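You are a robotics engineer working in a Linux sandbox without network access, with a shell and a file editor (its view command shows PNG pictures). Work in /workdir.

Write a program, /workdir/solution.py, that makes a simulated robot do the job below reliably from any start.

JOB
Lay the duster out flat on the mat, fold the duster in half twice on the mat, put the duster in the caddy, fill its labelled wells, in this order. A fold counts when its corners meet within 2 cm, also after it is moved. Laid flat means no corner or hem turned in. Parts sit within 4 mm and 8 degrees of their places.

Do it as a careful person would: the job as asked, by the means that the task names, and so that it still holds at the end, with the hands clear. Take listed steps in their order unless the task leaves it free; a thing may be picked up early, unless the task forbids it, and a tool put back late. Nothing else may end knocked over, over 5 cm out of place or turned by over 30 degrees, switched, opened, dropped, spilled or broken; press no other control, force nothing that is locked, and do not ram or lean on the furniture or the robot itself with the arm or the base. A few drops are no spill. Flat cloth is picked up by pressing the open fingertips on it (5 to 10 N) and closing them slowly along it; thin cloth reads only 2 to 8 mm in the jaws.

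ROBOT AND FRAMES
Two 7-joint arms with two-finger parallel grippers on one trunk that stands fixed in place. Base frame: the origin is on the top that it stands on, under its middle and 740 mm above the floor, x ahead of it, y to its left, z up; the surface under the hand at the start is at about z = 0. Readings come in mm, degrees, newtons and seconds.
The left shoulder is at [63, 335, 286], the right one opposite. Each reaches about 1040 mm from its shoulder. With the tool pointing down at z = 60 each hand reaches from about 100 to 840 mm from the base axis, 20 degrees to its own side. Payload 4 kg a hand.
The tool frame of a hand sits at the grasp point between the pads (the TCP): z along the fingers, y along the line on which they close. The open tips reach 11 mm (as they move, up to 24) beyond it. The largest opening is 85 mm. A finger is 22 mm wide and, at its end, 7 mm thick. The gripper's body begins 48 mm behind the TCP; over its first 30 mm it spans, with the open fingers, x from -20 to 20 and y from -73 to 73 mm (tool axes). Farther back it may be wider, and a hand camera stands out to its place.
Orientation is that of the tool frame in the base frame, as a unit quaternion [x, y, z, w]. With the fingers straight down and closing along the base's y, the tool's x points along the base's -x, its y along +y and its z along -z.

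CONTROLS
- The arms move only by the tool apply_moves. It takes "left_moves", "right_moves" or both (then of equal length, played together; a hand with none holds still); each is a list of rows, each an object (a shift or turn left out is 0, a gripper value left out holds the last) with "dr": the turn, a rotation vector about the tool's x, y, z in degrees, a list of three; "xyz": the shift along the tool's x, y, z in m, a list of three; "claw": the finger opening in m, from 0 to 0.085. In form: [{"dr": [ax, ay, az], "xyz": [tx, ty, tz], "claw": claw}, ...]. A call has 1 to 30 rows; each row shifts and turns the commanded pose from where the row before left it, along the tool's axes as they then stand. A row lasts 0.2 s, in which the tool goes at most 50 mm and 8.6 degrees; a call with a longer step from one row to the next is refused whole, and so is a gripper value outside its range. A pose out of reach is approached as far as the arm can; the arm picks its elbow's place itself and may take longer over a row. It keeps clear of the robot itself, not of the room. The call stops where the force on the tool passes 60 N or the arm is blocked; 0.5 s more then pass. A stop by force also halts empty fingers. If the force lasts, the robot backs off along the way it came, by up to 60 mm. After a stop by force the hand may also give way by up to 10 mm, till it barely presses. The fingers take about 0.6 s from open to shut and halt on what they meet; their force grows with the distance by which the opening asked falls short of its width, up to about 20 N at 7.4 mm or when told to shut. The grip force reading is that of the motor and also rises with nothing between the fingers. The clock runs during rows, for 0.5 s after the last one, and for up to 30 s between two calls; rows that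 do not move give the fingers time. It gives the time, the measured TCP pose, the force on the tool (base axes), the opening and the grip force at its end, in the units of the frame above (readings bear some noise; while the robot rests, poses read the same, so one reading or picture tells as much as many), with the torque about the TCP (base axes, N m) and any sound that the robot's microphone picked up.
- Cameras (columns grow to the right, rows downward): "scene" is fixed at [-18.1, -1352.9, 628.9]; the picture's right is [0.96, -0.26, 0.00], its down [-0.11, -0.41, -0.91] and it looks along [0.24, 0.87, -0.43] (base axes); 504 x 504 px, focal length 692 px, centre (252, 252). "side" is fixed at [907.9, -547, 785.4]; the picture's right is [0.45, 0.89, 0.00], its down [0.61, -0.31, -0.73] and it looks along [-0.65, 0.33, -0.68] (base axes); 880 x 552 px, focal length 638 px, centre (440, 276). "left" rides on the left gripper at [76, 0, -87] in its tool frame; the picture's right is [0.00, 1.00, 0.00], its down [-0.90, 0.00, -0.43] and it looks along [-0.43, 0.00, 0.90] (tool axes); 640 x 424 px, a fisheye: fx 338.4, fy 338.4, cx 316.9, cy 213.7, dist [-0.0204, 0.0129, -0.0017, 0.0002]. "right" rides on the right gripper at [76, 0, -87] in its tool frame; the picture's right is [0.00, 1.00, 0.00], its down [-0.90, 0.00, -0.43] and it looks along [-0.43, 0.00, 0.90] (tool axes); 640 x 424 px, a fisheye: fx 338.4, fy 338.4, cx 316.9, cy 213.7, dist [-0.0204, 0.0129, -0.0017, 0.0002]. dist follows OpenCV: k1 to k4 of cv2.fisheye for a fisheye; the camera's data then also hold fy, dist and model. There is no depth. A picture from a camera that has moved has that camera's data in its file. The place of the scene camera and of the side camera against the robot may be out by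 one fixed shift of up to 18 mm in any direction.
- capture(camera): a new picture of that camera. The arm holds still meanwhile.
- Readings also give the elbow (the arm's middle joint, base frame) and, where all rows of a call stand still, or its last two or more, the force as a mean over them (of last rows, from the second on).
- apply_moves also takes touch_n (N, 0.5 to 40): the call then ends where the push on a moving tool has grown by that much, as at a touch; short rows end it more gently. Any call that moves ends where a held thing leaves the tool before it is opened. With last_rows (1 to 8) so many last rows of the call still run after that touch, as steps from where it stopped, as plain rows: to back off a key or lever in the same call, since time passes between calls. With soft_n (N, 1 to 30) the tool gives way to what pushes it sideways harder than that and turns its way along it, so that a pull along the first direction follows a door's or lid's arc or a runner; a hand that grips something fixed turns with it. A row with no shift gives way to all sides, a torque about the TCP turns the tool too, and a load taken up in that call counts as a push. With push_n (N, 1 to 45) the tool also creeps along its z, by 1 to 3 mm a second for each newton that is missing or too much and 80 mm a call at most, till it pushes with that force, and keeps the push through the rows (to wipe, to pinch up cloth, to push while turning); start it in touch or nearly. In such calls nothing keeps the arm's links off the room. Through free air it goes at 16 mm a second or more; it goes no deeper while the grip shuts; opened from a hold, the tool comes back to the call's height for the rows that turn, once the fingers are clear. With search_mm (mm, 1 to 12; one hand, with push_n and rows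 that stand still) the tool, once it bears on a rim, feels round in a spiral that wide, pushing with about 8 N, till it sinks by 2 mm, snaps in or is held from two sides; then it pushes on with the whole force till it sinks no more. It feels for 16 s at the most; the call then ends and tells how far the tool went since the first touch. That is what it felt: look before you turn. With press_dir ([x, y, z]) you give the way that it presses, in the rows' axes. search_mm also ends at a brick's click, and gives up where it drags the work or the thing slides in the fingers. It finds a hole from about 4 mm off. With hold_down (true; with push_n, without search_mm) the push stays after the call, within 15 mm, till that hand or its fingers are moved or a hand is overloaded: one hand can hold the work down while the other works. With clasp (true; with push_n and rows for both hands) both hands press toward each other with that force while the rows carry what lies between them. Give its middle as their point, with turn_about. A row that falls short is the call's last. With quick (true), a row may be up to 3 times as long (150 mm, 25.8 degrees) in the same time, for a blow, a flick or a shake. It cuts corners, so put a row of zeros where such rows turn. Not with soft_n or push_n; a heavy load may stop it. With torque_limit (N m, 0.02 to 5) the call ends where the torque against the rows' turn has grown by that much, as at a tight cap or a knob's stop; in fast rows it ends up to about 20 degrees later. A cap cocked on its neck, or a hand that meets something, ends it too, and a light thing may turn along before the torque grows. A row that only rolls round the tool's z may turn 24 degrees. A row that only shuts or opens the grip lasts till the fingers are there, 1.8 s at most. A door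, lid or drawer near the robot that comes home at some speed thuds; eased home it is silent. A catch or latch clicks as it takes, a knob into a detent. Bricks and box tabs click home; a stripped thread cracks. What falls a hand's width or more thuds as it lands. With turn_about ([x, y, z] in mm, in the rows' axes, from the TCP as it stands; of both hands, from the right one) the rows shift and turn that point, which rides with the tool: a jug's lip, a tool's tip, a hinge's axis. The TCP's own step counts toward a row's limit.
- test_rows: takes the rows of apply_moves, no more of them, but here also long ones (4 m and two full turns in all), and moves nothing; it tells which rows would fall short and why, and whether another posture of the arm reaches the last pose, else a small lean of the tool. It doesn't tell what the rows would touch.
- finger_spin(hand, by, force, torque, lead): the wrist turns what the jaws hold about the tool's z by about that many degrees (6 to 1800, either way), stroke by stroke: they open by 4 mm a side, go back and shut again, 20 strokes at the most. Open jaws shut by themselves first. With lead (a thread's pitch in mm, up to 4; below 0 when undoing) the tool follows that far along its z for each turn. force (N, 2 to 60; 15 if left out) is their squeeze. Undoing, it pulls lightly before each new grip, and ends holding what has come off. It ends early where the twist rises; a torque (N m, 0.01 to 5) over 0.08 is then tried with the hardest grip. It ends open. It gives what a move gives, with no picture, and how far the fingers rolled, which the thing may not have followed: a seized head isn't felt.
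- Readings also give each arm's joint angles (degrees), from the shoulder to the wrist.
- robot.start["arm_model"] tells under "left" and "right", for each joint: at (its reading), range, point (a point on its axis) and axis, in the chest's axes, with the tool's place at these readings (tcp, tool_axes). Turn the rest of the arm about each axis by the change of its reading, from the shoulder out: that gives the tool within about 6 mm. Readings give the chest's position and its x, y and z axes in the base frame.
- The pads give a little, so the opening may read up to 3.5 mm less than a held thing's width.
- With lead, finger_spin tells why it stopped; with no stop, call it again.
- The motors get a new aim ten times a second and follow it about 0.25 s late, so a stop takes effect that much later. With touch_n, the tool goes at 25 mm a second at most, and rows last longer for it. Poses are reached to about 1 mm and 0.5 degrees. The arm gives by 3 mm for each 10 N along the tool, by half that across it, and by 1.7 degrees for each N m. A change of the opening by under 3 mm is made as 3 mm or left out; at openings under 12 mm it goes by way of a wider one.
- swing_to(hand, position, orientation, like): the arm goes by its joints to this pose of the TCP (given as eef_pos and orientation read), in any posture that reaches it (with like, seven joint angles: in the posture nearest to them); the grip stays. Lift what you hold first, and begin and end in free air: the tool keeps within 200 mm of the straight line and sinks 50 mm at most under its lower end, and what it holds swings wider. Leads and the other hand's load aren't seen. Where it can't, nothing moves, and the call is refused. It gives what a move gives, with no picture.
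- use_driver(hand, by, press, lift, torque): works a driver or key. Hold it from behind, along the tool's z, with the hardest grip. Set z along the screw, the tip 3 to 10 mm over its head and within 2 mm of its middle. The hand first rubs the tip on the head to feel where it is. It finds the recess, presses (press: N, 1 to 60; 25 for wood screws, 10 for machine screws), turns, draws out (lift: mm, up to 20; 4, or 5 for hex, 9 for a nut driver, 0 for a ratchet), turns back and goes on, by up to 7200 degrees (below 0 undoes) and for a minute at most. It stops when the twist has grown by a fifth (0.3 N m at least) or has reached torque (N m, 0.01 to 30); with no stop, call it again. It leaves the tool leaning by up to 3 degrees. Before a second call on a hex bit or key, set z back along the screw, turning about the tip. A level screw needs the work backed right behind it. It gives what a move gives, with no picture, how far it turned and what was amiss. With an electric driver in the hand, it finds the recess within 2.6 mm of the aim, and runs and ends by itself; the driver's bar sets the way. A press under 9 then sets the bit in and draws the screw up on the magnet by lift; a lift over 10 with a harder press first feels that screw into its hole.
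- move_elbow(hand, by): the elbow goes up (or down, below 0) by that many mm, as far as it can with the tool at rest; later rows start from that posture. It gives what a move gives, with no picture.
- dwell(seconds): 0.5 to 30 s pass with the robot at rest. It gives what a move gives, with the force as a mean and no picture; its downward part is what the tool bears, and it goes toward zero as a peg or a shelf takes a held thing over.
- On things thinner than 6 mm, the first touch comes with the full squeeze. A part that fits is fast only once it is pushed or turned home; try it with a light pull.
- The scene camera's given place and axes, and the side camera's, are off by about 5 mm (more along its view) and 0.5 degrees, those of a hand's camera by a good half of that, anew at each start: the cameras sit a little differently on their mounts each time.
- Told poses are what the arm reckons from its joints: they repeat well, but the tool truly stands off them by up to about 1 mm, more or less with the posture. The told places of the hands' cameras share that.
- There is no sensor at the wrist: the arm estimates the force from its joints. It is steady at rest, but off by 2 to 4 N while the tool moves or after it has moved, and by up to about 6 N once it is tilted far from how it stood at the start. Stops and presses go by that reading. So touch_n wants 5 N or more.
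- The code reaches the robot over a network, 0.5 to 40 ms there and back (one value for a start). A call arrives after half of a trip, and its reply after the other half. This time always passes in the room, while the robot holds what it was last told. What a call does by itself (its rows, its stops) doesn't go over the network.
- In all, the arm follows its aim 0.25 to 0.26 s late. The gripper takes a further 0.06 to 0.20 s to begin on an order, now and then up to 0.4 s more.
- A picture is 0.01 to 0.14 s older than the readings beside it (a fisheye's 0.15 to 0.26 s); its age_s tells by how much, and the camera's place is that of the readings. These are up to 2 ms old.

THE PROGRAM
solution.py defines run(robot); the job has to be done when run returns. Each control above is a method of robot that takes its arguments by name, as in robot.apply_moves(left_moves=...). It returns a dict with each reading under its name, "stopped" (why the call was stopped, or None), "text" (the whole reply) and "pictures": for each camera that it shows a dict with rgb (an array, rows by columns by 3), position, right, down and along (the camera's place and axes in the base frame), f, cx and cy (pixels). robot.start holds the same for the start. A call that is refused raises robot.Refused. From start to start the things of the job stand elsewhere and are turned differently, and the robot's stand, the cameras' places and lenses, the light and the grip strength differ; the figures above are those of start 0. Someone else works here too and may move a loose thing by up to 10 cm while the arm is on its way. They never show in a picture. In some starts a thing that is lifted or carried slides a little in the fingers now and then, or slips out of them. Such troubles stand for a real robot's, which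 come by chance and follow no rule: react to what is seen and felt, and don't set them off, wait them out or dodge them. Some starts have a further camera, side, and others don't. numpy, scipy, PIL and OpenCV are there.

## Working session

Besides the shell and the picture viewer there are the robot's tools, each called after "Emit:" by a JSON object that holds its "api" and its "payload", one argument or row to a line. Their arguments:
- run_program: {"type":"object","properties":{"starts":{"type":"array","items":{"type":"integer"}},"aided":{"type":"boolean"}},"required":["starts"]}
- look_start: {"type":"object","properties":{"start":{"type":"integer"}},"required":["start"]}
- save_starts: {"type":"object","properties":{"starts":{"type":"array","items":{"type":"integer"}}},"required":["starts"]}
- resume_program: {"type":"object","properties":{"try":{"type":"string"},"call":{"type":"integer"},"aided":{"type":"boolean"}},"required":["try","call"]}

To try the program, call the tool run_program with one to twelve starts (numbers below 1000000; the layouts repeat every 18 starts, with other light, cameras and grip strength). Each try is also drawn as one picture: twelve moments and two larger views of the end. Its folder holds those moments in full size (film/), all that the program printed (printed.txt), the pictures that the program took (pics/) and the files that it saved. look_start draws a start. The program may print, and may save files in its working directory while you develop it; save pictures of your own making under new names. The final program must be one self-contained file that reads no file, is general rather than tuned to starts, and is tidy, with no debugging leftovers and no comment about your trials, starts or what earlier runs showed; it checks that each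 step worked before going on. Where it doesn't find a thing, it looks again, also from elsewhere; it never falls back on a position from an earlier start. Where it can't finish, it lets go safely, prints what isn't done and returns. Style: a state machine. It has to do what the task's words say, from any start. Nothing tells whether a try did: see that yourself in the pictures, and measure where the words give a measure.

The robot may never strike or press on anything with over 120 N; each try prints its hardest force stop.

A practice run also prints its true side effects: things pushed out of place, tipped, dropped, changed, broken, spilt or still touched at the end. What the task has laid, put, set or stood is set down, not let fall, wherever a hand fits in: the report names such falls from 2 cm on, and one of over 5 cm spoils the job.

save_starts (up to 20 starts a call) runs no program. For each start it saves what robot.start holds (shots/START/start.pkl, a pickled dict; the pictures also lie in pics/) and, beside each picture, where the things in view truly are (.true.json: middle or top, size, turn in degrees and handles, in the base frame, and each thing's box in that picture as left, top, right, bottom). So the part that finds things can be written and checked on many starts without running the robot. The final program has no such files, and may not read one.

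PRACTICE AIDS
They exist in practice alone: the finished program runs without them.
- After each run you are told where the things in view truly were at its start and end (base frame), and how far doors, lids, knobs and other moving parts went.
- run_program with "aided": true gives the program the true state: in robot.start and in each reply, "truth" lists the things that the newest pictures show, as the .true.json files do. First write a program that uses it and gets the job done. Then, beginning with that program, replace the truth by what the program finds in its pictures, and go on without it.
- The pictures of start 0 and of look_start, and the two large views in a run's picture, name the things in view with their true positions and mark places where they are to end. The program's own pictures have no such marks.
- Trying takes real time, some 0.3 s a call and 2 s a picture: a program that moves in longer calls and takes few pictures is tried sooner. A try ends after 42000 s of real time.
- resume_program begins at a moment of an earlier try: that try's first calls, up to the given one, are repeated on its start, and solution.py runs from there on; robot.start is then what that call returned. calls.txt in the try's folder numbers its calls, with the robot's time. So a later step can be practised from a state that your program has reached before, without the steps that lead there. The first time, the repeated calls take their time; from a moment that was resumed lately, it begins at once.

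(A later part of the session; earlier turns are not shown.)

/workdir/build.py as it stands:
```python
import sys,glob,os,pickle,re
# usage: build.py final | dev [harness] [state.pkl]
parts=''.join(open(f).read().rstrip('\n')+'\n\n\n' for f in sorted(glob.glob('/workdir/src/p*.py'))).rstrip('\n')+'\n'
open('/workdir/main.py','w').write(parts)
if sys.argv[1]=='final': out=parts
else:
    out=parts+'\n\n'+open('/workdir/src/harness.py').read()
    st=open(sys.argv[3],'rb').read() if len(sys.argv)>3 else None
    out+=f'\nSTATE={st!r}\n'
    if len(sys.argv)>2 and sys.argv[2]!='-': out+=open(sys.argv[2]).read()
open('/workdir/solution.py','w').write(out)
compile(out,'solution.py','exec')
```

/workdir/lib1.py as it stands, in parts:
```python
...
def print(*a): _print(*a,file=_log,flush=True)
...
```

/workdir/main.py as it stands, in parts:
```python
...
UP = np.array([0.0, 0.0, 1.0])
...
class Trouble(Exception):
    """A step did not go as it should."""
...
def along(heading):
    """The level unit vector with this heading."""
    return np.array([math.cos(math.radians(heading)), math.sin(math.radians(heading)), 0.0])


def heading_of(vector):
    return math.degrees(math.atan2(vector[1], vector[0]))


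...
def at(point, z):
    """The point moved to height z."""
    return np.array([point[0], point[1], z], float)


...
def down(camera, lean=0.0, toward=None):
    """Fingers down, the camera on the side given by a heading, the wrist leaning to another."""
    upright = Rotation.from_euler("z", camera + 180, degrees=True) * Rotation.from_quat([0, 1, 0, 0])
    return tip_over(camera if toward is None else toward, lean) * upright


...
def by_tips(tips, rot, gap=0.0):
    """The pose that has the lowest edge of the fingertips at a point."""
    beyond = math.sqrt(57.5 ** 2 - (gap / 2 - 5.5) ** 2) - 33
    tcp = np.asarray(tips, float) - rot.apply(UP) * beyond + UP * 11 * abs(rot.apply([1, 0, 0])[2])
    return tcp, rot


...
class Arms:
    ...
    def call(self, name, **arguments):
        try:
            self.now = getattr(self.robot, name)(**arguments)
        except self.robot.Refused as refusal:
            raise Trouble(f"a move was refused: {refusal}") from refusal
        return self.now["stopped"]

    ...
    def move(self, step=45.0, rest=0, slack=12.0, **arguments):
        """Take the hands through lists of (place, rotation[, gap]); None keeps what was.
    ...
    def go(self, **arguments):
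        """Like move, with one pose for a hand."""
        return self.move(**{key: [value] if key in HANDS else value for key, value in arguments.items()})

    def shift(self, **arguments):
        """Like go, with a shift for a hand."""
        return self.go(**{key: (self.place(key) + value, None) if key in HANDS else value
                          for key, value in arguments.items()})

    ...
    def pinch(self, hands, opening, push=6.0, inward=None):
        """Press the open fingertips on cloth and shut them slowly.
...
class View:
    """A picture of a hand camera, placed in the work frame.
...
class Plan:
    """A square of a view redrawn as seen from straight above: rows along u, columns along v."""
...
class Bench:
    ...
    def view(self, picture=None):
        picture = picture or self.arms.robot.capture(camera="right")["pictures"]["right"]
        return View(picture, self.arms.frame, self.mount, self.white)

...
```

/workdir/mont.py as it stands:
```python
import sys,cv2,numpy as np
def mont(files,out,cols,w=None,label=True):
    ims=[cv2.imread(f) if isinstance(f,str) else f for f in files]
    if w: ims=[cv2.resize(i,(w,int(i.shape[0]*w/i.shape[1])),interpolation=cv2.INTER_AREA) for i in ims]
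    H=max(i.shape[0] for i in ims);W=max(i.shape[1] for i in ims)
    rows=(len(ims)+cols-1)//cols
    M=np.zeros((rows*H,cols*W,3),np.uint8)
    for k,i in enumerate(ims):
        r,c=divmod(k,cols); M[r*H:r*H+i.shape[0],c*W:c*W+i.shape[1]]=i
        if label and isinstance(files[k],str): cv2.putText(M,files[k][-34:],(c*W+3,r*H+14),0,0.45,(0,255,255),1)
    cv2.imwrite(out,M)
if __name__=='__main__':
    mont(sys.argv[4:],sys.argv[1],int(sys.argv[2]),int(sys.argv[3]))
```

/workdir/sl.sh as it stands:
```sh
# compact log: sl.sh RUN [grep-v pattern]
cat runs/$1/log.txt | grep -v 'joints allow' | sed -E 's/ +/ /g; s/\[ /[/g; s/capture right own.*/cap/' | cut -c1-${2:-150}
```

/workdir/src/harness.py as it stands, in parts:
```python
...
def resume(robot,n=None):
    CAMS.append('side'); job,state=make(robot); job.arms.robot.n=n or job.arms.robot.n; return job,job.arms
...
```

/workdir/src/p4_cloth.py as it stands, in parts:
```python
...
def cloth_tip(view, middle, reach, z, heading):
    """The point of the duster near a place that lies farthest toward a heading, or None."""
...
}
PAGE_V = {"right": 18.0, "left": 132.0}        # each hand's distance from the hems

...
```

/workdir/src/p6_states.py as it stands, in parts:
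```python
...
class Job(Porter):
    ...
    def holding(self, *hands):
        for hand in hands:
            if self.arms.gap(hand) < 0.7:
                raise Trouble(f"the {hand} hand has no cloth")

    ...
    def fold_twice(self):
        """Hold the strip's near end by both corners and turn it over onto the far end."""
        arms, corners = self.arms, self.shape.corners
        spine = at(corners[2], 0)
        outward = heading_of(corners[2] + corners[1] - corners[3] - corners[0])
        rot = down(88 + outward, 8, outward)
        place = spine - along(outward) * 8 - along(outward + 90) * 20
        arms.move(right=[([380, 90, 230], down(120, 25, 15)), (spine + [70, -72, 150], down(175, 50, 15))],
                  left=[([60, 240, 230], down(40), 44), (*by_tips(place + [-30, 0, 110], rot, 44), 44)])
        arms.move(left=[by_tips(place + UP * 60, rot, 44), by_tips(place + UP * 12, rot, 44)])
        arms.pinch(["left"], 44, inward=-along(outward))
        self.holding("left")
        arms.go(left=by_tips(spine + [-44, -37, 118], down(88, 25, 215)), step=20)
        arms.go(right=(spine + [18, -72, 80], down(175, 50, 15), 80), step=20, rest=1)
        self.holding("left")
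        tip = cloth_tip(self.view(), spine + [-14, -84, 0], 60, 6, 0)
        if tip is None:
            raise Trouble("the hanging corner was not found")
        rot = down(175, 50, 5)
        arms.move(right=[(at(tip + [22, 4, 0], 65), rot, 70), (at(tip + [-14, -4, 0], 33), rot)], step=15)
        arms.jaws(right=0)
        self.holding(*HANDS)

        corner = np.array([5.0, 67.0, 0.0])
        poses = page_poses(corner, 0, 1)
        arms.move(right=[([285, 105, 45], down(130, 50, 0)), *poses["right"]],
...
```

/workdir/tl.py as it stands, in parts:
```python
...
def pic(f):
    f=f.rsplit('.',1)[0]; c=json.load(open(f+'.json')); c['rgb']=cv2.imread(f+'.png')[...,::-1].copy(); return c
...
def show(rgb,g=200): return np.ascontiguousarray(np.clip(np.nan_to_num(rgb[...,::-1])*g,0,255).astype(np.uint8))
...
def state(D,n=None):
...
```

View /workdir/a.png

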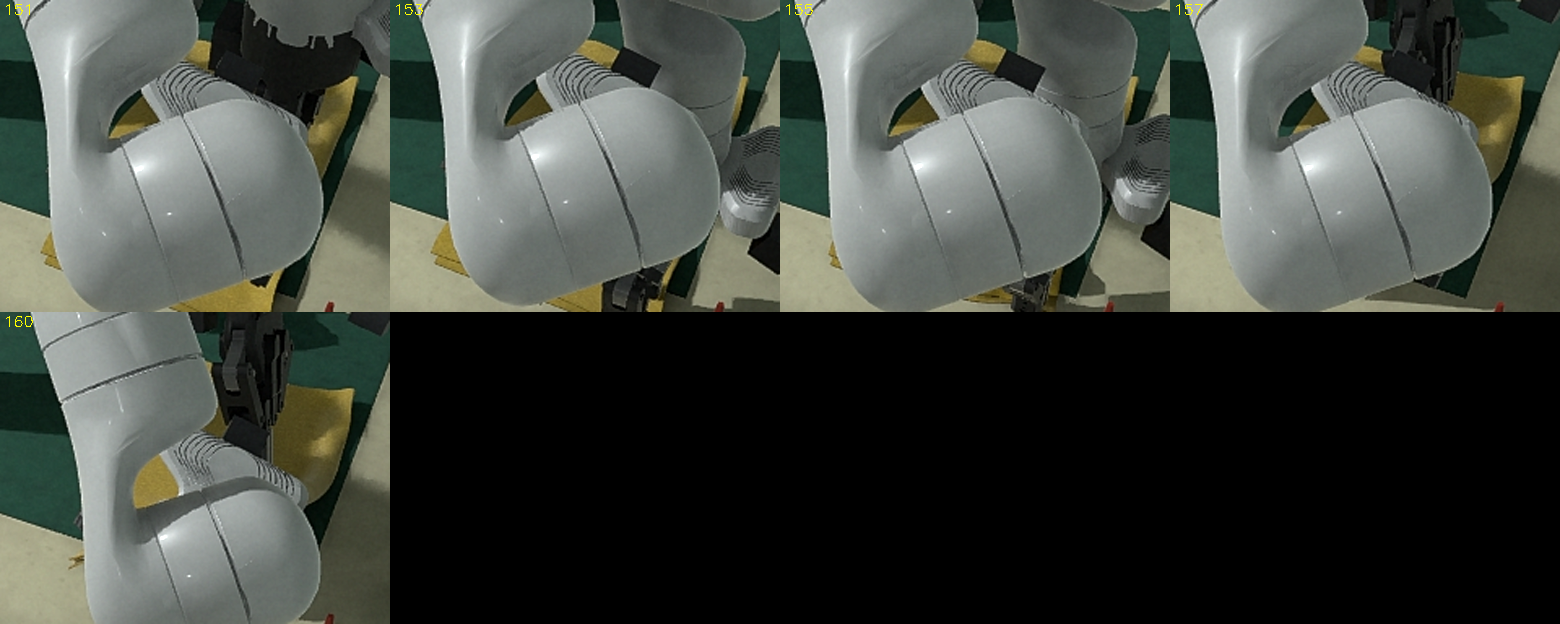

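```bash
cd /workdir; cat > t20.py <<'E'
from tl import *
s=state('runs/082_start4')
a=show(Plan(s.view(169),[100,130,0],130,8,0.5).rgb,260)
f=sorted(glob.glob('runs/083_start4/pics/*_right.png'))[-1]; print(f)
v=View(pic(f),s.frame,s.mount,s.white); print(v.place)
b=show(Plan(v,[277,142,0],130,6,0.5).rgb,230)
c=cv2.resize(cv2.imread(f),(785,520))
cv2.imwrite('a.png',np.hstack([a,b,c]))
E
python t20.py; cat e49.py
```

```text
runs/083_start4/pics/161_right.png
[322.25 182.95 189.33]
def run(robot):
    b=Bot(robot)
    c=b.duster(robot.start)
    t=[t for t in robot.start['truth'] if t['name']=='caddy' and 'top' in t][0]
    m=U(t['top']);a=(t['yaw']+45+45)%90-45
    n=hv(a);e=hv(a+90)
    def tr(p): return np.array([(p-m)@n,(p-m)@e])
    p=np.array([360,175,32.]);R=ori(58,35)
    b.swing('right',p+Z*130,R);b.go(right=(None,None,78))
    b.go(right=(p,R));b.go(right=(None,None,0),pad=3)
    q=np.array([320,340,32.]);R2=ori(70,35)
    b.path(right=[(p+Z*60,R),(q+Z*60,R2),(q,R2)][:1]);R2=ori(-20,35)
    b.path(right=[(p+Z*60+[-80,0,0],R2),([250,340,92],R2),([250,340,32],R2)]);b.go(right=(None,None,78),pad=2)
    b.path(right=[([250,300,200],R2)])
    pl=m+n*(-112+17)+e*(tr(c[3])[1]-15); pr=m+n*(tr(c[0])[0]+18)+e*(-112+27)
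    RL=ori(a,-22); RR=ori(a-30,10,a)
    b.swing('right',pr+Z*200,RR)
    b.pinch('right',pr,RR,op=24,hover=60)
    b.swing('left',pl+[-80,30,200],RL)
    b.pinch('left',pl,RL,op=26,hover=60)
    assert b.last['right_finger_gap']>.8
    b.go(left=(pl+Z*100,None),right=(pr+Z*100,None),step=25)
    def W(*ws):
        o={'left':[],'right':[]}
        for m,S,RL,RR in ws:
            l,r=pair(m,-90,S);o['left'].append((l,RL));o['right'].append((r,RR))
        return o
    b.path(**W(([370,-60,230],220,ori(0,-22),ori(-30,10,0)),([345,20,360],270,ori(0,-26),ori(-10,0)),([325,75,420],295,ori(-10,28,175),ori(10,5,90))),step=30,pad=5);b.duster()
    b.cap('scene','side')
    b.path(**W(([325,75,365],295,ori(-10,26,175),ori(10,5,90)),([270,75,320],295,ori(-10,22,175),ori(15,12,100)),([90,70,170],295,ori(-15,10,180),ori(25,25,100))),step=25);b.duster()
    b.cap('side')
    RL=ori(-20,5,90);RR=ori(20,20,150)
    b.go(left=(tcp([-62,197,12],RL),RL),right=(tcp([-62,-98,12],RR),RR),step=20);b.duster()
    b.go(left=(None,None,35),right=(None,None,35),pad=1)
    b.go(left=(b.pose('left')[0]+[10,10,120],None,60),right=(b.pose('right')[0]+[10,-5,120],None,60))
    b.go(right=([100,0,300],ori(45,10)))
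    top(b)
```

View /workdir/a.png

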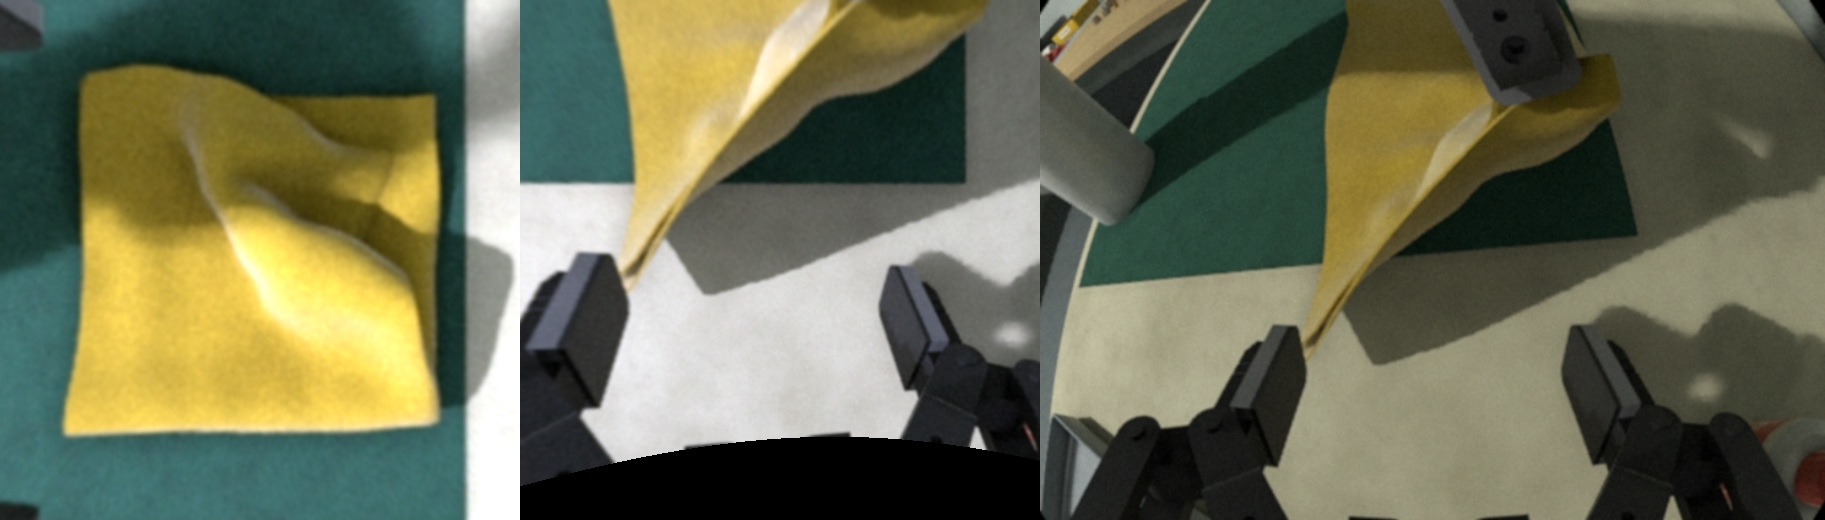

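```bash
cd /workdir; for i in 54 55 56 57 58 59 60; do echo "--- e$i"; wc -l < e$i.py; done; cat e57.py; echo ------; cat e58.py; grep -l "143" runs/0[5-7]*/solution.py | tr '\n' ' '
```

```text
--- e54
27
--- e55
11
--- e56
19
--- e57
9
--- e58
11
--- e59
5
--- e60
10
def run(robot):
    b=Bot(robot)
    RL=ori(88,25,215)
    b.go(left=(tcp([238,185,118],RL),RL),step=20);c=b.duster()
    R=ori(175,50,15)
    b.swing('right',[350,170,140],R)
    b.cap('right','side')
    b.path(right=[([300,150,80],R,80)],step=18);b.duster()
    b.cap('right')
------
def run(robot):
    b=Bot(robot)
    R=ori(175,50,5)
    b.path(right=[([290,142,65],R,70),([254,134,33],R)],step=15);b.duster()
    b.cap('right')
    b.go(right=(None,None,0),pad=3);c=b.duster()
    p,R=b.pose('right');d=R.inv().apply(c[NEAR]-p);print('# in jaws',d)
    b.cap('right')
    b.path(right=[([285,105,45],ori(130,50,0))]+TW(185,85,PR[0]),left=[(tcp([270,200,90],oz(0,-22)),oz(0,-22))]+TW(185,205,PL[0]),step=20);c=b.duster()
    b.cap('right','side')
    page4(b)
runs/073_start0/solution.py runs/073_start3/solution.py runs/074_start0/solution.py runs/074_start3/solution.py runs/075_start0/solution.py runs/075_start3/solution.py runs/076_start1/solution.py runs/076_start4/solution.py runs/078_start4/solution.py runs/079_start3/solution.py runs/079_start4/solution.py 
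```

```bash
cd /workdir; cat e56.py; grep -n -A28 'def page4' lib1.py lib0.py | cut -d- -f3- | head -60; grep -n -E '^PR|^PL|def TW|def oz' -A2 lib1.py | head -30; for r in $(ls runs | grep -E '^0(6[0-9]|7[01])'); do echo $r $(ls runs/$r/pics 2>/dev/null | wc -l) $(grep -c page4 runs/$r/solution.py); done | tr '\n' ';'
```

```text
def run(robot):
    b=Bot(robot)
    ue,vs=282,200
    RL=ori(88,8,0);op=44
    q=np.array([ue-30+op/2,vs,0])
    b.go(left=(tcp(q+Z*120+[-30,-30,0],RL,op),RL,op))
    b.cap('left')
    b.path(left=[(tcp(q+Z*60,RL,op),RL),(tcp(q+Z*12,RL,op),RL)])
    b.cap('left')
    squeeze2(b,{'left':-hv(0)},op,push=6,lead=0)
    b.cap('left')
    RL=ori(88,32,180)
    ur=250;vs=208
    b.go(left=(tcp([ur-22,vs-36,110],RL),RL),step=20);c=b.duster()
    R=ori(175,50,15)
    b.swing('right',[ur+100,vs-13,140],R)
    b.cap('right','side')
    b.path(right=[([ur+40,vs-30,90],R,80)],step=18);b.duster()
    b.cap('right')
lib1.py:422:def page4(b,dv=18,S=120,pics=1):
    c=b.duster()
    for i,j in((1,4),(4,6),(6,7)):
        F,V=c[FAR,0].mean(),c[FAR,1].mean()
        b.path(right=TW(F+180,V+dv,*PR[i:j]),left=TW(F+180,V+dv+S,*PL[i:j]),step=20);c=b.duster()
        if pics:b.cap('side','right')
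    b.go(left=(None,None,24),right=(None,None,20),pad=1);b.duster()
    b.go(right=(b.pose('right')[0]+[-45,0,18],None),left=(b.pose('left')[0]+[-48,3,8],None),step=15);b.duster()
    b.go(right=(b.pose('right')[0]+[0,-20,50],None),left=(b.pose('left')[0]+[0,30,90],None));b.duster()
    b.go(right=([100,130,230],ori(90,10,-90)),left=([-60,300,330],ori(30)))
    b.cap('right','side')
def look(b,h,p,z,cam,tilt=0):
    """camera z above p, looking straight down"""
    R=ori(cam,25-tilt,cam+180)
    return np.r_[p[:2],z]-R.apply([76,0,-87]),R
416:def oz(yaw,lu,lv=0):
417-    """camera toward +v, leaning lu toward +u and lv toward +v, rolled by yaw"""
418-    return Rot.from_rotvec(hv(180)*math.radians(lv))*ori(90,lu,0)*Rot.from_euler('z',-yaw,degrees=True)
419:def TW(FL,V,*ws): return [(tcp([FL+u,V+v,z],oz(*o)),oz(*o)) for u,v,z,*o in ws]
420:PR=[(135,0,45,5,50,0),(105,0,75,15,42,-5),(60,0,105,32,18,-10),(0,0,120,40,-15,-10),(-65,0,98,30,-38,-8),(-112,0,55,20,-45,-5),(-138,0,15,12,-45,0)]
421:PL=[(135,0,45,0,-10,0),(105,0,70,0,-12,0),(62,0,100,0,-10,0),(10,0,115,0,-5,0),(-55,0,95,0,-5,0),(-106,0,55,0,-5,0),(-138,0,15,0,-5,0)]
422-def page4(b,dv=18,S=120,pics=1):
423-    c=b.duster()
060_start4 8 0;061_start4 20 0;062_start4 22 0;063_start4 16 0;064_start4 18 0;065_start4 20 0;066_start4 14 0;067_start4 14 0;068_start4 8 0;069_start4 26 2;070_start4 18 1;071_start4 12 1;
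```

```bash
cd /workdir; cat > x6.py <<'E'
@guarded
def run(robot):
    job,arms=resume(robot,118)
    cap=lambda *cs:[arms.robot.capture(camera=c) for c in cs]
    corners=job.shape.corners
    spine = at(corners[2], 0)
    outward = heading_of(corners[2] + corners[1] - corners[3] - corners[0])
    rot = down(88 + outward, 8, outward); op=58
    place = spine - along(outward) * (42-op/2) - along(outward + 90) * 18
    arms.move(right=[([380, 70, 230], down(120, 25, 15)), (spine + [85, -120, 110], down(150, 50, -10))],
              left=[([60, 240, 230], down(40), op), (*by_tips(place + [-30, 0, 110], rot, op), op)])
    arms.move(left=[by_tips(place + UP * 60, rot, op), by_tips(place + UP * 12, rot, op)])
    arms.pinch(["left"], op, inward=-along(outward))
    cap('left','right')
    arms.go(left=by_tips(spine + [-40, -22, 50], down(88, 10, 215)), step=12)
    cap('left','right')
    arms.go(left=by_tips(spine + [-44, -37, 118], down(88, 25, 215)), step=20)
    cap('left','right')
    arms.go(right=(spine + [55, -150, 70], down(175, 50, 5)))
    cap('right')
E
python build.py dev x6.py runs/082_start4/state_118_fold_twice.pkl; cat > lastpics.sh <<'E'
R=$(ls runs | tail -1); python mont.py a.png ${1:-4} ${2:-400} $(ls runs/$R/pics/*.png | tail -n +${3:-2}); sh sl.sh $R 130 | grep -v -E 'true|capture' | sed -E 's/ J=\[[^]]*\]//'
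E
```

```text
(no output)
```

Emit:
{"api": "resume_program", "payload": {
  "try": "082_start4",
  "call": 118,
  "aided": true
}}

```text
start 4: the program ran to its end; ended at 229 s after 13 calls; force stops 0; side effects: duster is still touched; picture: runs/084_start4/film.png
truly, at the start (base frame, mm): duster middle [393.0, -526.0, 17.0], its own corners [[247.0, -512.0, 12.0], [364.0, -676.0, 5.0], [498.0, -587.0, 5.0], [402.0, -381.0, 5.0]], 34% lying open; mat top [110.0, -103.0, 2.0], turned 45.0 degrees; caddy top [391.0, -525.0, 4.0], turned 34.0 degrees; caddy middle [423.0, -503.0, 13.0], turned -56.0 degrees; tool oil dropper middle [174.0, -436.0, 54.0], turned -32.0 degrees; polish tin middle [396.0, -254.0, 23.0], turned 71.0 degrees; grease stick middle [266.0, -404.0, 40.0], turned 110.0 degrees; round brush middle [287.0, -322.0, 53.0], turned -50.0 degrees; deep twenty-four socket middle [585.0, -682.0, 33.0], turned -57.0 degrees; spark plug socket middle [641.0, -623.0, 32.0], turned -66.0 degrees; short thirty-two socket middle [524.0, -744.0, 19.0], turned 151.0 degrees; tall socket extension middle [639.0, -740.0, 63.0], turned -75.0 degrees; deep eighteen socket middle [576.0, -797.0, 33.0], turned 165.0 degrees; drive adaptor middle [705.0, -565.0, 20.0], turned -58.0 degrees; deep twenty-seven socket middle [699.0, -679.0, 33.0], turned -60.0 degrees; short twenty-four socket middle [756.0, -619.0, 19.0], turned 175.0 degrees
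truly, at the end (base frame, mm): duster middle [298.0, -92.0, 26.0], its own corners [[109.0, -35.0, 6.0], [403.0, -210.0, 13.0], [408.0, -204.0, 1.0], [123.0, -33.0, 3.0]], 42% lying open; mat top [110.0, -103.0, 2.0], turned 45.0 degrees; caddy top [387.0, -519.0, 4.0], turned 35.0 degrees; caddy middle [419.0, -497.0, 13.0], turned -55.0 degrees; tool oil dropper middle [544.0, -162.0, 54.0], turned -62.0 degrees; polish tin middle [714.0, -333.0, 23.0], turned 71.0 degrees; grease stick middle [596.0, -213.0, 40.0], turned 110.0 degrees; round brush middle [648.0, -265.0, 53.0], turned -49.0 degrees; spark plug socket middle [641.0, -623.0, 32.0], turned -66.0 degrees; drive adaptor middle [705.0, -565.0, 20.0], turned -58.0 degrees; deep twenty-four socket middle [585.0, -682.0, 33.0], turned -57.0 degrees
```

```bash
cd /workdir; sh lastpics.sh 3 520
```

```text
#119 t=220.2 ap l [250.3 207.3 129.9] F=[-1.6 1.6 0. ] gap=58.5 
#119 t=220.2 ap r [374.6 104.3 109.7] F=[-0.8 -1.1 -0.6] gap=85.1 
 own [[-81, 44, 6], [279, 44, 3], [287, 51, 1], [-71, 54, 3]] D 368/368 open 0.53 top 17.0
#120 t=221.5 ap l [279.2 207.6 31.8] F=[-0.4 0.4 0.7] gap=58.5 
#121 t=225.0 ap l [253.6 207.1 25.6] F=[3.1 -0.4 4.8] gap=6.7 
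 own [[-81, 44, 6], [280, 59, 3], [288, 59, 1], [-71, 54, 3]] D 369/369 open 0.5 top 21.0
#123 cap
#124 t=226.5 ap l [242.4 200. 69.3] F=[-1.1 -0. 0.7] gap=6.7 
 own [[-81, 44, 6], [279, 69, 4], [286, 66, 1], [-71, 54, 3]] D 368/368 open 0.49 top 60.0
#126 cap
#127 t=227.8 ap l [237.4 182.5 143.4] F=[-0.1 0.2 2.5] gap=6.4 
 own [[-49, 47, 6], [281, 133, 13], [282, 139, 1], [-40, 59, 3]] D 343/343 open 0.42 top 137.0
#129 cap
#130 t=229.0 ap r [344.6 75.6 70.6] F=[-0.3 -1.8 1.9] gap=85.1 
 own [[-49, 47, 6], [283, 132, 13], [282, 139, 1], [-40, 59, 3]] D 343/343 open 0.42 top 136.0
#131 cap
```

View /workdir/a.png

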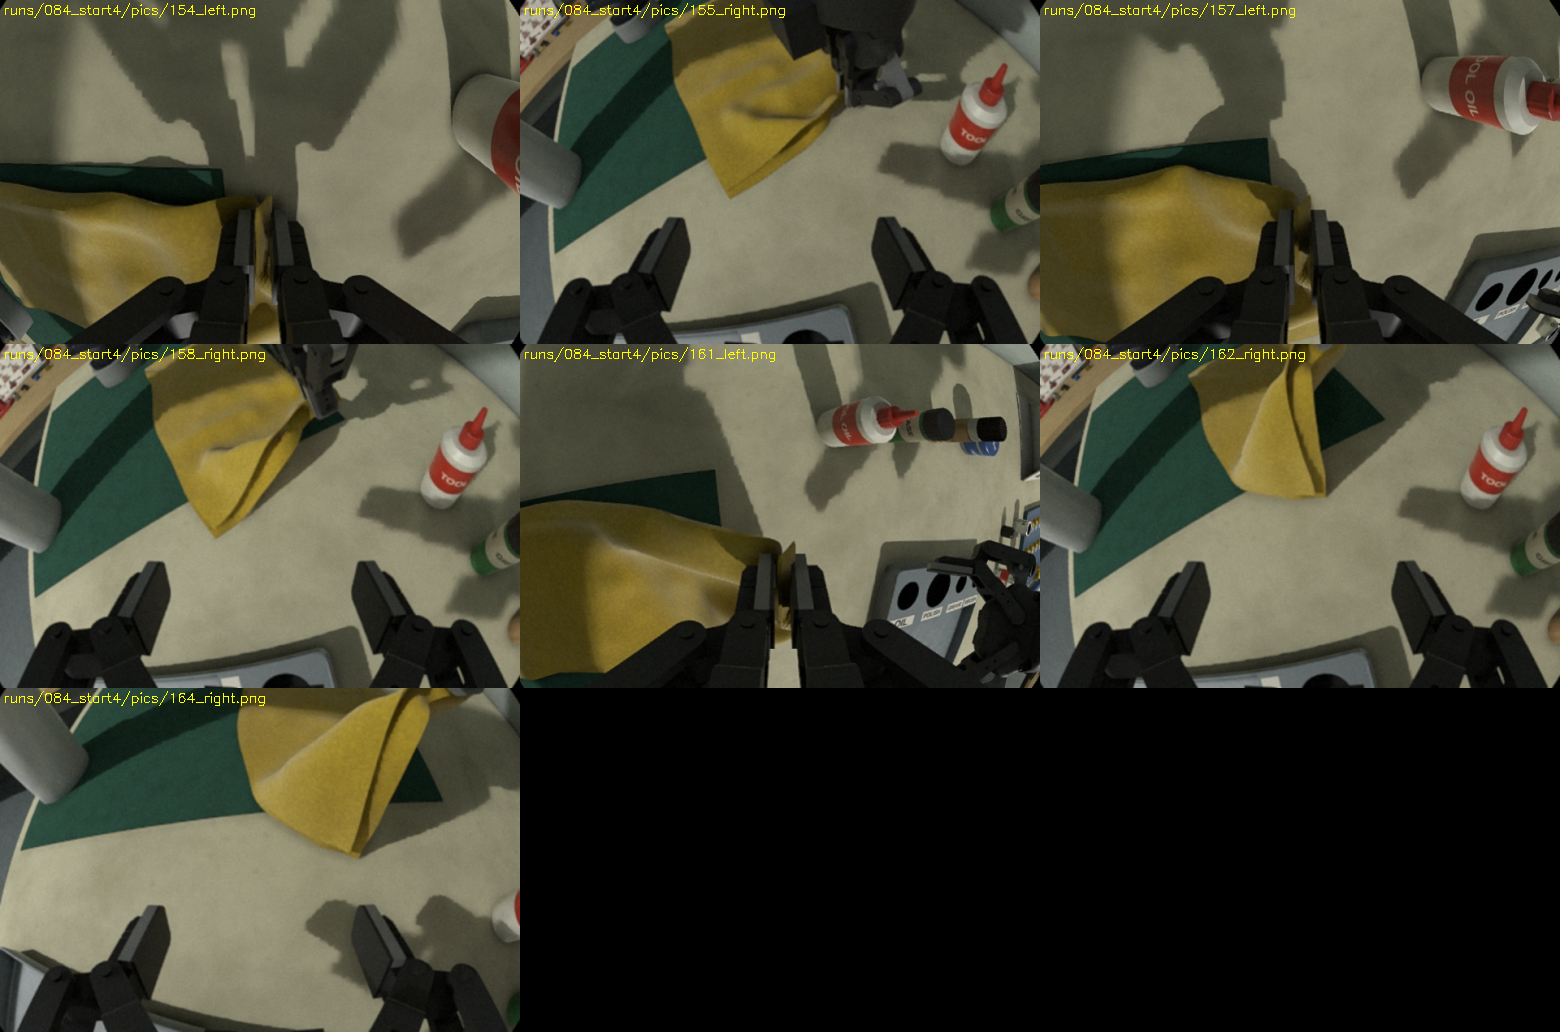

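```bash
cd /workdir; python - <<'E'
p='src/p6_states.py'; s=open(p).read()
a=s.index('        place = spine - along(outward) * 8 - along(outward + 90) * 20'); b=s.index('        if tip is None:\n            raise Trouble("the hanging')
s=s[:a]+'''        place = spine - along(outward) * 13 - along(outward + 90) * 18
        arms.move(right=[([380, 70, 230], down(120, 25, 15)), (spine + [65, -95, 110], down(175, 50, 5))],
                  left=[([60, 240, 230], down(40), 58), (*by_tips(place + [-30, 0, 110], rot, 58), 58)])
        arms.move(left=[by_tips(place + UP * 60, rot, 58), by_tips(place + UP * 12, rot, 58)])
        arms.pinch(["left"], 58, inward=-along(outward))
        self.holding("left")
        arms.move(left=[by_tips(spine + [-40, -22, 50], down(88, 10, 215)),
                        by_tips(spine + [-44, -37, 118], down(88, 25, 215))], step=15, rest=2)
        self.holding("left")
        tip = cloth_tip(self.view(), spine + [-14, -105, 0], 80, 6, 0)
'''+s[b:]
open(p,'w').write(s)
p='src/p4_cloth.py'; s=open(p).read()
s=s.replace('"left": 132.0','"left": 148.0')
open(p,'w').write(s)
E
cat > x5.py <<'E'
def snaps(job,cams=('side',),skip=0):
    r=job.arms.robot; n0=[0]
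    class P:
        def __getattr__(s,k): return getattr(r,k)
        def apply_moves(s,**kw):
            L=r.apply_moves(**kw); n0[0]+=1
            if n0[0]>skip:
                for c in cams: r.capture(camera=c)
            return L
    job.arms.robot=P()
@guarded
def run(robot):
    job,arms=resume(robot,118)
    snaps(job,('left',),5)
    job.fold_twice()
E
python build.py dev x5.py runs/082_start4/state_118_fold_twice.pkl
```

```text
(no output)
```

Emit:
{"api": "resume_program", "payload": {
  "try": "082_start4",
  "call": 118,
  "aided": true
}}

```text
start 4: the program ran to its end; ended at 255 s after 27 calls; force stops 0; side effects: none; picture: runs/085_start4/film.png
truly, at the start (base frame, mm): duster middle [393.0, -526.0, 17.0], its own corners [[247.0, -512.0, 12.0], [364.0, -676.0, 5.0], [498.0, -587.0, 5.0], [402.0, -381.0, 5.0]], 34% lying open; mat top [110.0, -103.0, 2.0], turned 45.0 degrees; caddy top [391.0, -525.0, 4.0], turned 34.0 degrees; caddy middle [423.0, -503.0, 13.0], turned -56.0 degrees; tool oil dropper middle [174.0, -436.0, 54.0], turned -32.0 degrees; polish tin middle [396.0, -254.0, 23.0], turned 71.0 degrees; grease stick middle [266.0, -404.0, 40.0], turned 110.0 degrees; round brush middle [287.0, -322.0, 53.0], turned -50.0 degrees; deep twenty-four socket middle [585.0, -682.0, 33.0], turned -57.0 degrees; spark plug socket middle [641.0, -623.0, 32.0], turned -66.0 degrees; short thirty-two socket middle [524.0, -744.0, 19.0], turned 151.0 degrees; tall socket extension middle [639.0, -740.0, 63.0], turned -75.0 degrees; deep eighteen socket middle [576.0, -797.0, 33.0], turned 165.0 degrees; drive adaptor middle [705.0, -565.0, 20.0], turned -58.0 degrees; deep twenty-seven socket middle [699.0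, -679.0, 33.0], turned -60.0 degrees; short twenty-four socket middle [756.0, -619.0, 19.0], turned 175.0 degrees
truly, at the end (base frame, mm): duster middle [265.0, -75.0, 7.0], its own corners [[142.0, -60.0, 5.0], [143.0, -73.0, 5.0], [146.0, -73.0, 8.0], [156.0, -61.0, 3.0]], 28% lying open; mat top [110.0, -103.0, 2.0], turned 45.0 degrees; caddy top [387.0, -519.0, 4.0], turned 35.0 degrees; caddy middle [419.0, -497.0, 13.0], turned -55.0 degrees; tool oil dropper middle [544.0, -162.0, 54.0], turned -62.0 degrees; polish tin middle [714.0, -333.0, 23.0], turned 71.0 degrees; grease stick middle [596.0, -213.0, 40.0], turned 110.0 degrees; round brush middle [648.0, -265.0, 53.0], turned -49.0 degrees
```

```bash
cd /workdir; sh lastpics.sh 4 390
```

```text
== fold_twice after call 118 rt=0 cpu=1
#119 t=220.1 ap l [250. 207.4 130.1] F=[-0.8 0.8 -0.9] gap=58.5 
#119 t=220.1 ap r [354.8 130.2 109.7] F=[-0.5 -1.5 0.9] gap=85.1 
 own [[-81, 44, 6], [279, 44, 3], [287, 51, 1], [-71, 54, 3]] D 368/368 open 0.53 top 17.0
#120 t=221.4 ap l [279.4 206.1 30.8] F=[-0.4 0.1 0.4] gap=58.5 
#121 t=224.9 ap l [253.1 206.1 25.5] F=[2. -1.3 5.8] gap=5.9 
 own [[-81, 44, 6], [280, 52, 3], [288, 59, 1], [-71, 54, 3]] D 369/369 open 0.5 top 18.0
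#122 t=227.6 ap l [235. 182.1 138.2] F=[-0.8 0.1 2.1] gap=5.3 
 own [[-58, 48, 6], [279, 120, 2], [279, 129, 1], [-49, 58, 3]] D 347/347 open 0.43 top 131.0
#123 cap
 cloth_tip [281.7 128.9 6. ]
#124 t=230.0 ap r [265.5 124.4 33.9] F=[0.6 -1.8 1.4] gap=70.3 
#125 t=235.7 ap r [265.7 124.4 33.9] F=[0.6 -1.9 1.2] gap=2.8 
 own [[-52, 46, 6], [282, 115, 5], [284, 127, 6], [-43, 57, 3]] D 346/346 open 0.41 top 131.0
#127 t=238.4 ap l [314.8 212.4 68.6] F=[0. -3. 1.7] gap=5.3 
#127 t=238.4 ap r [337.3 85.4 61.3] F=[-2.2 1.3 0.3] gap=2.8 
 own [[2, 47, 6], [335, 58, 62], [349, 66, 53], [11, 58, 3]] D 347/350 open 0.46 top 67.0
#129 t=242.4 ap l [205.3 204.1 139.1] F=[-0.8 -5.6 0.6] gap=5.3 
#129 t=242.4 ap r [192.3 74.3 143.2] F=[3.6 4.7 -1.9] gap=3.1 
 own [[1, 50, 6], [204, 57, 148], [202, 60, 152], [11, 60, 3]] D 204/248 open 0.32 top 152.0
#131 cap
 cloth_tip [5.1 52.5 8. ]
#132 t=245.7 ap l [76.4 201. 78. ] F=[-0.6 -4. 2.1] gap=5.3 
#132 t=245.7 ap r [54. 66.8 74.5] F=[2. 3.1 -0.1] gap=2.8 
 own [[1, 50, 6], [56, 47, 80], [52, 51, 83], [11, 60, 3]] D 55/93 open 0.27 top 83.0
#134 cap
 cloth_tip [2.8 52.3 8. ]
#135 t=246.8 ap l [36.8 201.7 39.4] F=[-0.8 -1.3 1.7] gap=5.3 
#135 t=246.8 ap r [20.6 68.3 33.1] F=[0.3 0.1 0.4] gap=2.8 
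 own [[-3, 51, 4], [21, 49, 39], [17, 52, 42], [6, 62, 3]] D 23/43 open 0.26 top 42.0
#137 t=248.1 ap l [36.4 202.4 39.5] F=[0.3 -0.4 1.6] gap=24.1 
#137 t=248.1 ap r [20.7 67.7 33.6] F=[0.6 -2. 1.8] gap=19.6 
 own [[-6, 52, 6], [14, 48, 34], [18, 51, 37], [4, 62, 3]] D 24/39 open 0.27 top 37.0
#139 t=249.5 ap l [-12. 205.5 47.4] F=[0.1 -0.3 1.3] gap=24.1 
#139 t=249.5 ap r [-24.5 67.2 51.5] F=[0.6 0. -0.9] gap=19.9 
 own [[-8, 53, 5], [2, 45, 5], [4, 47, 8], [3, 62, 3]] D 18/18 open 0.28 top 28.0
#141 t=250.7 ap l [-11.7 235.4 137.5] F=[0.9 0.6 0.7] gap=24.1 
#141 t=250.7 ap r [-24.7 48.1 101.4] F=[0.6 0.1 -1.7] gap=19.9 
#143 t=254.6 ap l [-71.4 269.5 300.2] F=[-0.1 0.8 0.2] gap=84.8 
#143 t=254.6 ap r [103.2 79.3 197.4] F=[0.9 -1.1 -0.2] gap=85.1 
#145 cap
 cloth [[0, 49], [180, 30], [184, 220], [2, 221]] sides [181.2 189.5 182.2 172.5] area 0.26 blunt [29. 15.6 14.8 30.4]
```

View /workdir/a.png

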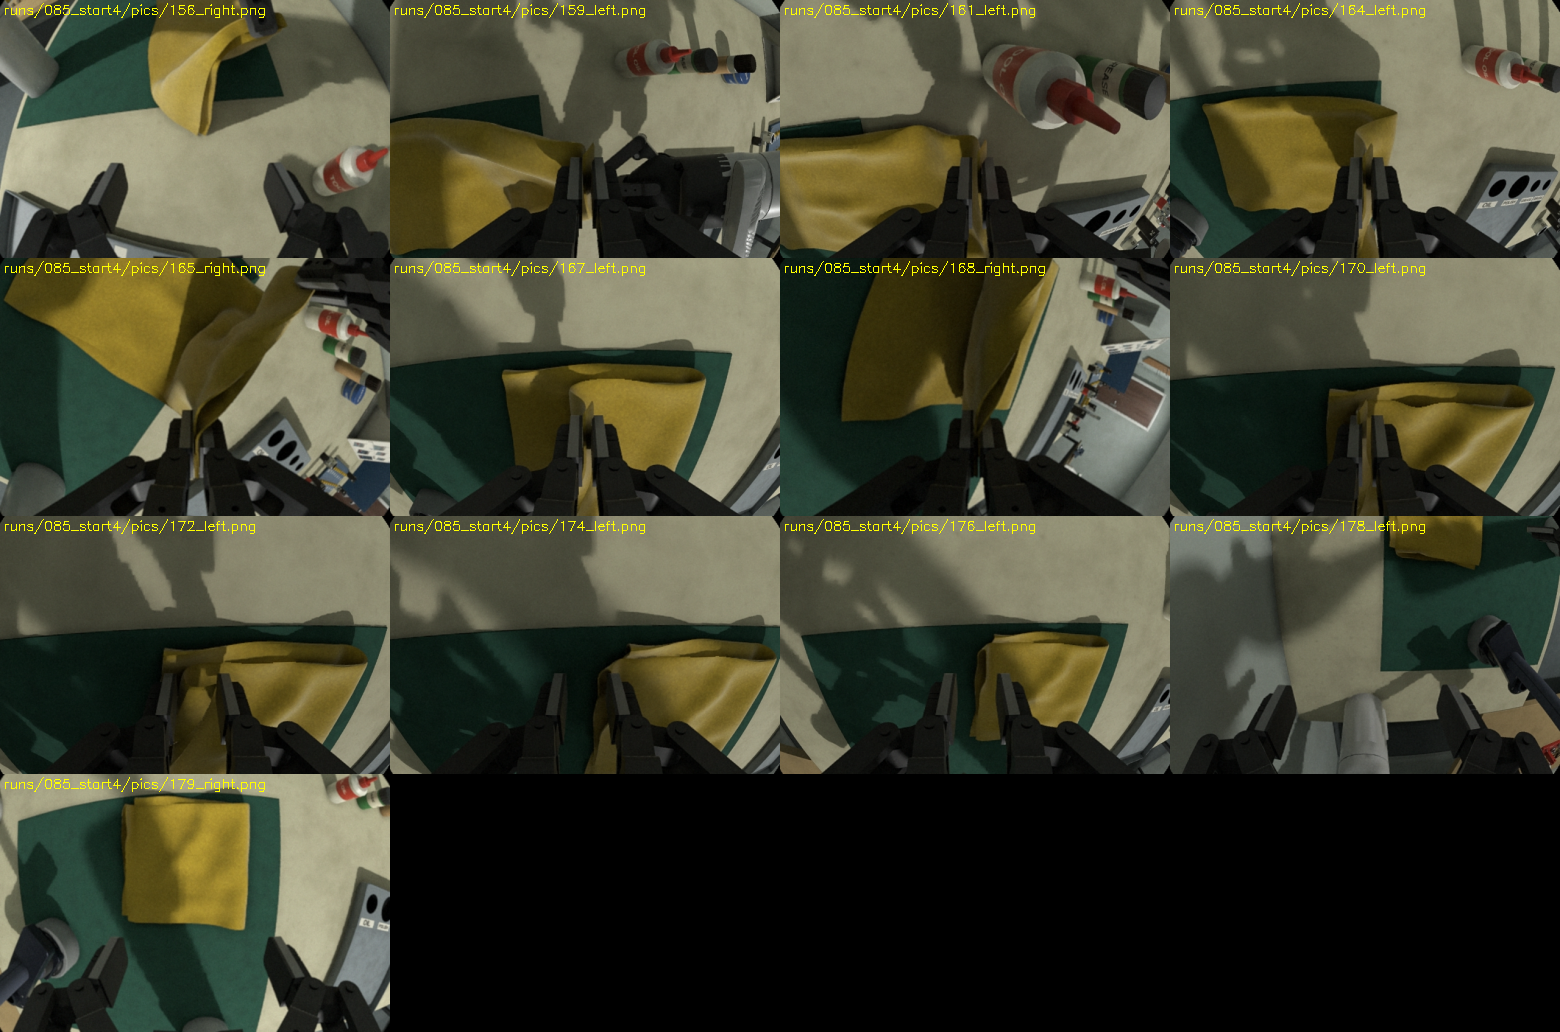

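```bash
cd /workdir; sed -i 's/PAGE_V = {"right": 18.0, "left": 148.0}/PAGE_V = {"right": 24.0, "left": 148.0}/' src/p4_cloth.py; cat > x7.py <<'E'
@guarded
def run(robot):
    job,arms=resume(robot,113)
    cap=lambda *cs:[arms.robot.capture(camera=c) for c in cs]
    arms.call('dwell',seconds=2)
    cap('side','scene')
    arms.shift(left=[-4,0,0],right=[4,0,0]); 
    arms.shift(left=[-3,0,0],right=[3,0,0]); 
    arms.shift(left=[12,0,0],right=[-12,0,0]); 
    arms.shift(left=[-5,0,0],right=[5,0,0]); 
    l,r=arms.place('left'),arms.place('right')
    arms.move(left=[(l+[0,0,z],None) for z in (40,0,40,0)],right=[(r+[0,0,z],None) for z in (40,0,40,0)],rest=3)
    arms.move(left=[(l+[z,0,0],None) for z in (30,0,30,0)],right=[(r+[z,0,0],None) for z in (30,0,30,0)],rest=3)
    arms.move(left=[(l+[0,z,0],None) for z in (40,0,40,0)],right=[(r+[0,z,0],None) for z in (40,0,40,0)],rest=6)
    cap('side')
E
python build.py dev x7.py runs/082_start4/state_109_fold_once.pkl
```

```text
(no output)
```

Emit:
{"api": "resume_program", "payload": {
  "try": "082_start4",
  "call": 113,
  "aided": true
}}

```text
start 4: the program ran to its end; ended at 218 s after 11 calls; force stops 0; side effects: duster is still touched; picture: runs/086_start4/film.png
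truly, at the start (base frame, mm): duster middle [393.0, -526.0, 17.0], its own corners [[247.0, -512.0, 12.0], [364.0, -676.0, 5.0], [498.0, -587.0, 5.0], [402.0, -381.0, 5.0]], 34% lying open; mat top [110.0, -103.0, 2.0], turned 45.0 degrees; caddy top [391.0, -525.0, 4.0], turned 34.0 degrees; caddy middle [423.0, -503.0, 13.0], turned -56.0 degrees; tool oil dropper middle [174.0, -436.0, 54.0], turned -32.0 degrees; polish tin middle [396.0, -254.0, 23.0], turned 71.0 degrees; grease stick middle [266.0, -404.0, 40.0], turned 110.0 degrees; round brush middle [287.0, -322.0, 53.0], turned -50.0 degrees; deep twenty-four socket middle [585.0, -682.0, 33.0], turned -57.0 degrees; spark plug socket middle [641.0, -623.0, 32.0], turned -66.0 degrees; short thirty-two socket middle [524.0, -744.0, 19.0], turned 151.0 degrees; tall socket extension middle [639.0, -740.0, 63.0], turned -75.0 degrees; deep eighteen socket middle [576.0, -797.0, 33.0], turned 165.0 degrees; drive adaptor middle [705.0, -565.0, 20.0], turned -58.0 degrees; deep twenty-seven socket middle [699.0, -679.0, 33.0], turned -60.0 degrees; short twenty-four socket middle [756.0, -619.0, 19.0], turned 175.0 degrees
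truly, at the end (base frame, mm): duster middle [221.0, -141.0, 113.0], its own corners [[86.0, -9.0, 32.0], [338.0, -266.0, 28.0], [351.0, -263.0, 28.0], [104.0, -18.0, 32.0]], 10% lying open; mat top [110.0, -103.0, 2.0], turned 45.0 degrees; caddy top [387.0, -519.0, 4.0], turned 35.0 degrees; caddy middle [419.0, -497.0, 13.0], turned -55.0 degrees; tool oil dropper middle [544.0, -162.0, 54.0], turned -62.0 degrees; polish tin middle [714.0, -333.0, 23.0], turned 71.0 degrees; grease stick middle [596.0, -213.0, 40.0], turned 110.0 degrees; round brush middle [648.0, -265.0, 53.0], turned -49.0 degrees
```

```bash
cd /workdir; sh lastpics.sh 3 520 1
```

```text
#114 t=208.8 dw l [-45. 50.1 217.4] F=[0.1 1.3 -1.2] gap=2.5 
#114 t=208.8 dw r [251. 49.3 217.2] F=[1.1 0. -0.8] gap=2.5 
 own [[-82, 34, 33], [277, 42, 27], [284, 54, 28], [-66, 45, 33]] D 366/366 open 0.08 top 206.0
#117 t=209.6 ap l [-47.9 49.9 217.3] F=[2.7 1.3 -0.3] gap=2.5 
#117 t=209.6 ap r [253.4 49.4 216.8] F=[-1.5 0.9 -0.9] gap=2.5 
 own [[-81, 50, 32], [276, 44, 27], [279, 57, 28], [-59, 52, 31]] D 361/361 open 0.08 top 206.0
#118 t=210.3 ap l [-49.4 49.4 217.4] F=[4.4 0.7 0. ] gap=2.5 
#118 t=210.3 ap r [256.1 49.5 217.3] F=[-4. 0.8 -0.7] gap=2.5 
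 own [[-82, 48, 33], [276, 47, 27], [279, 59, 30], [-59, 53, 31]] D 361/361 open 0.08 top 206.0
#119 t=211.0 ap l [-40. 49.9 217.1] F=[-0.7 -0. 0.6] gap=2.5 
#119 t=211.0 ap r [246. 49.9 217.2] F=[1.4 0. -0.4] gap=2.5 
 own [[-83, 56, 33], [276, 37, 29], [284, 49, 29], [-64, 59, 33]] D 366/366 open 0.12 top 206.0
#120 t=211.7 ap l [-44.5 50.1 216.7] F=[-0.6 0.1 0.7] gap=2.5 
#120 t=211.7 ap r [250.7 50.2 217.2] F=[0.5 -0.9 -0.5] gap=2.5 
 own [[-83, 44, 32], [276, 45, 28], [284, 54, 29], [-66, 49, 32]] D 367/367 open 0.1 top 206.0
#121 t=213.6 ap l [-44.8 50.1 217.7] F=[-0.1 -1.1 0.4] gap=2.5 
#121 t=213.6 ap r [251. 49.9 217.3] F=[-0.3 -1. -0.1] gap=2.5 
 own [[-83, 49, 33], [276, 44, 28], [283, 55, 29], [-66, 53, 33]] D 366/366 open 0.1 top 207.0
#122 t=215.6 ap l [-43.8 49.6 216.1] F=[0.4 1.2 -0.3] gap=2.5 
#122 t=215.6 ap r [250.7 50.5 216.8] F=[1.6 -0.5 -0.2] gap=2.5 
 own [[-83, 49, 31], [276, 43, 28], [284, 55, 28], [-65, 52, 31]] D 367/367 open 0.1 top 206.0
#123 t=218.1 ap l [-45. 50.5 216.7] F=[0.3 0. 0.1] gap=2.5 
#123 t=218.1 ap r [250.6 50.2 217. ] F=[0.4 -1.1 -0.1] gap=2.5 
 own [[-83, 49, 32], [276, 46, 28], [284, 57, 28], [-64, 56, 32]] D 367/367 open 0.1 top 206.0
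```

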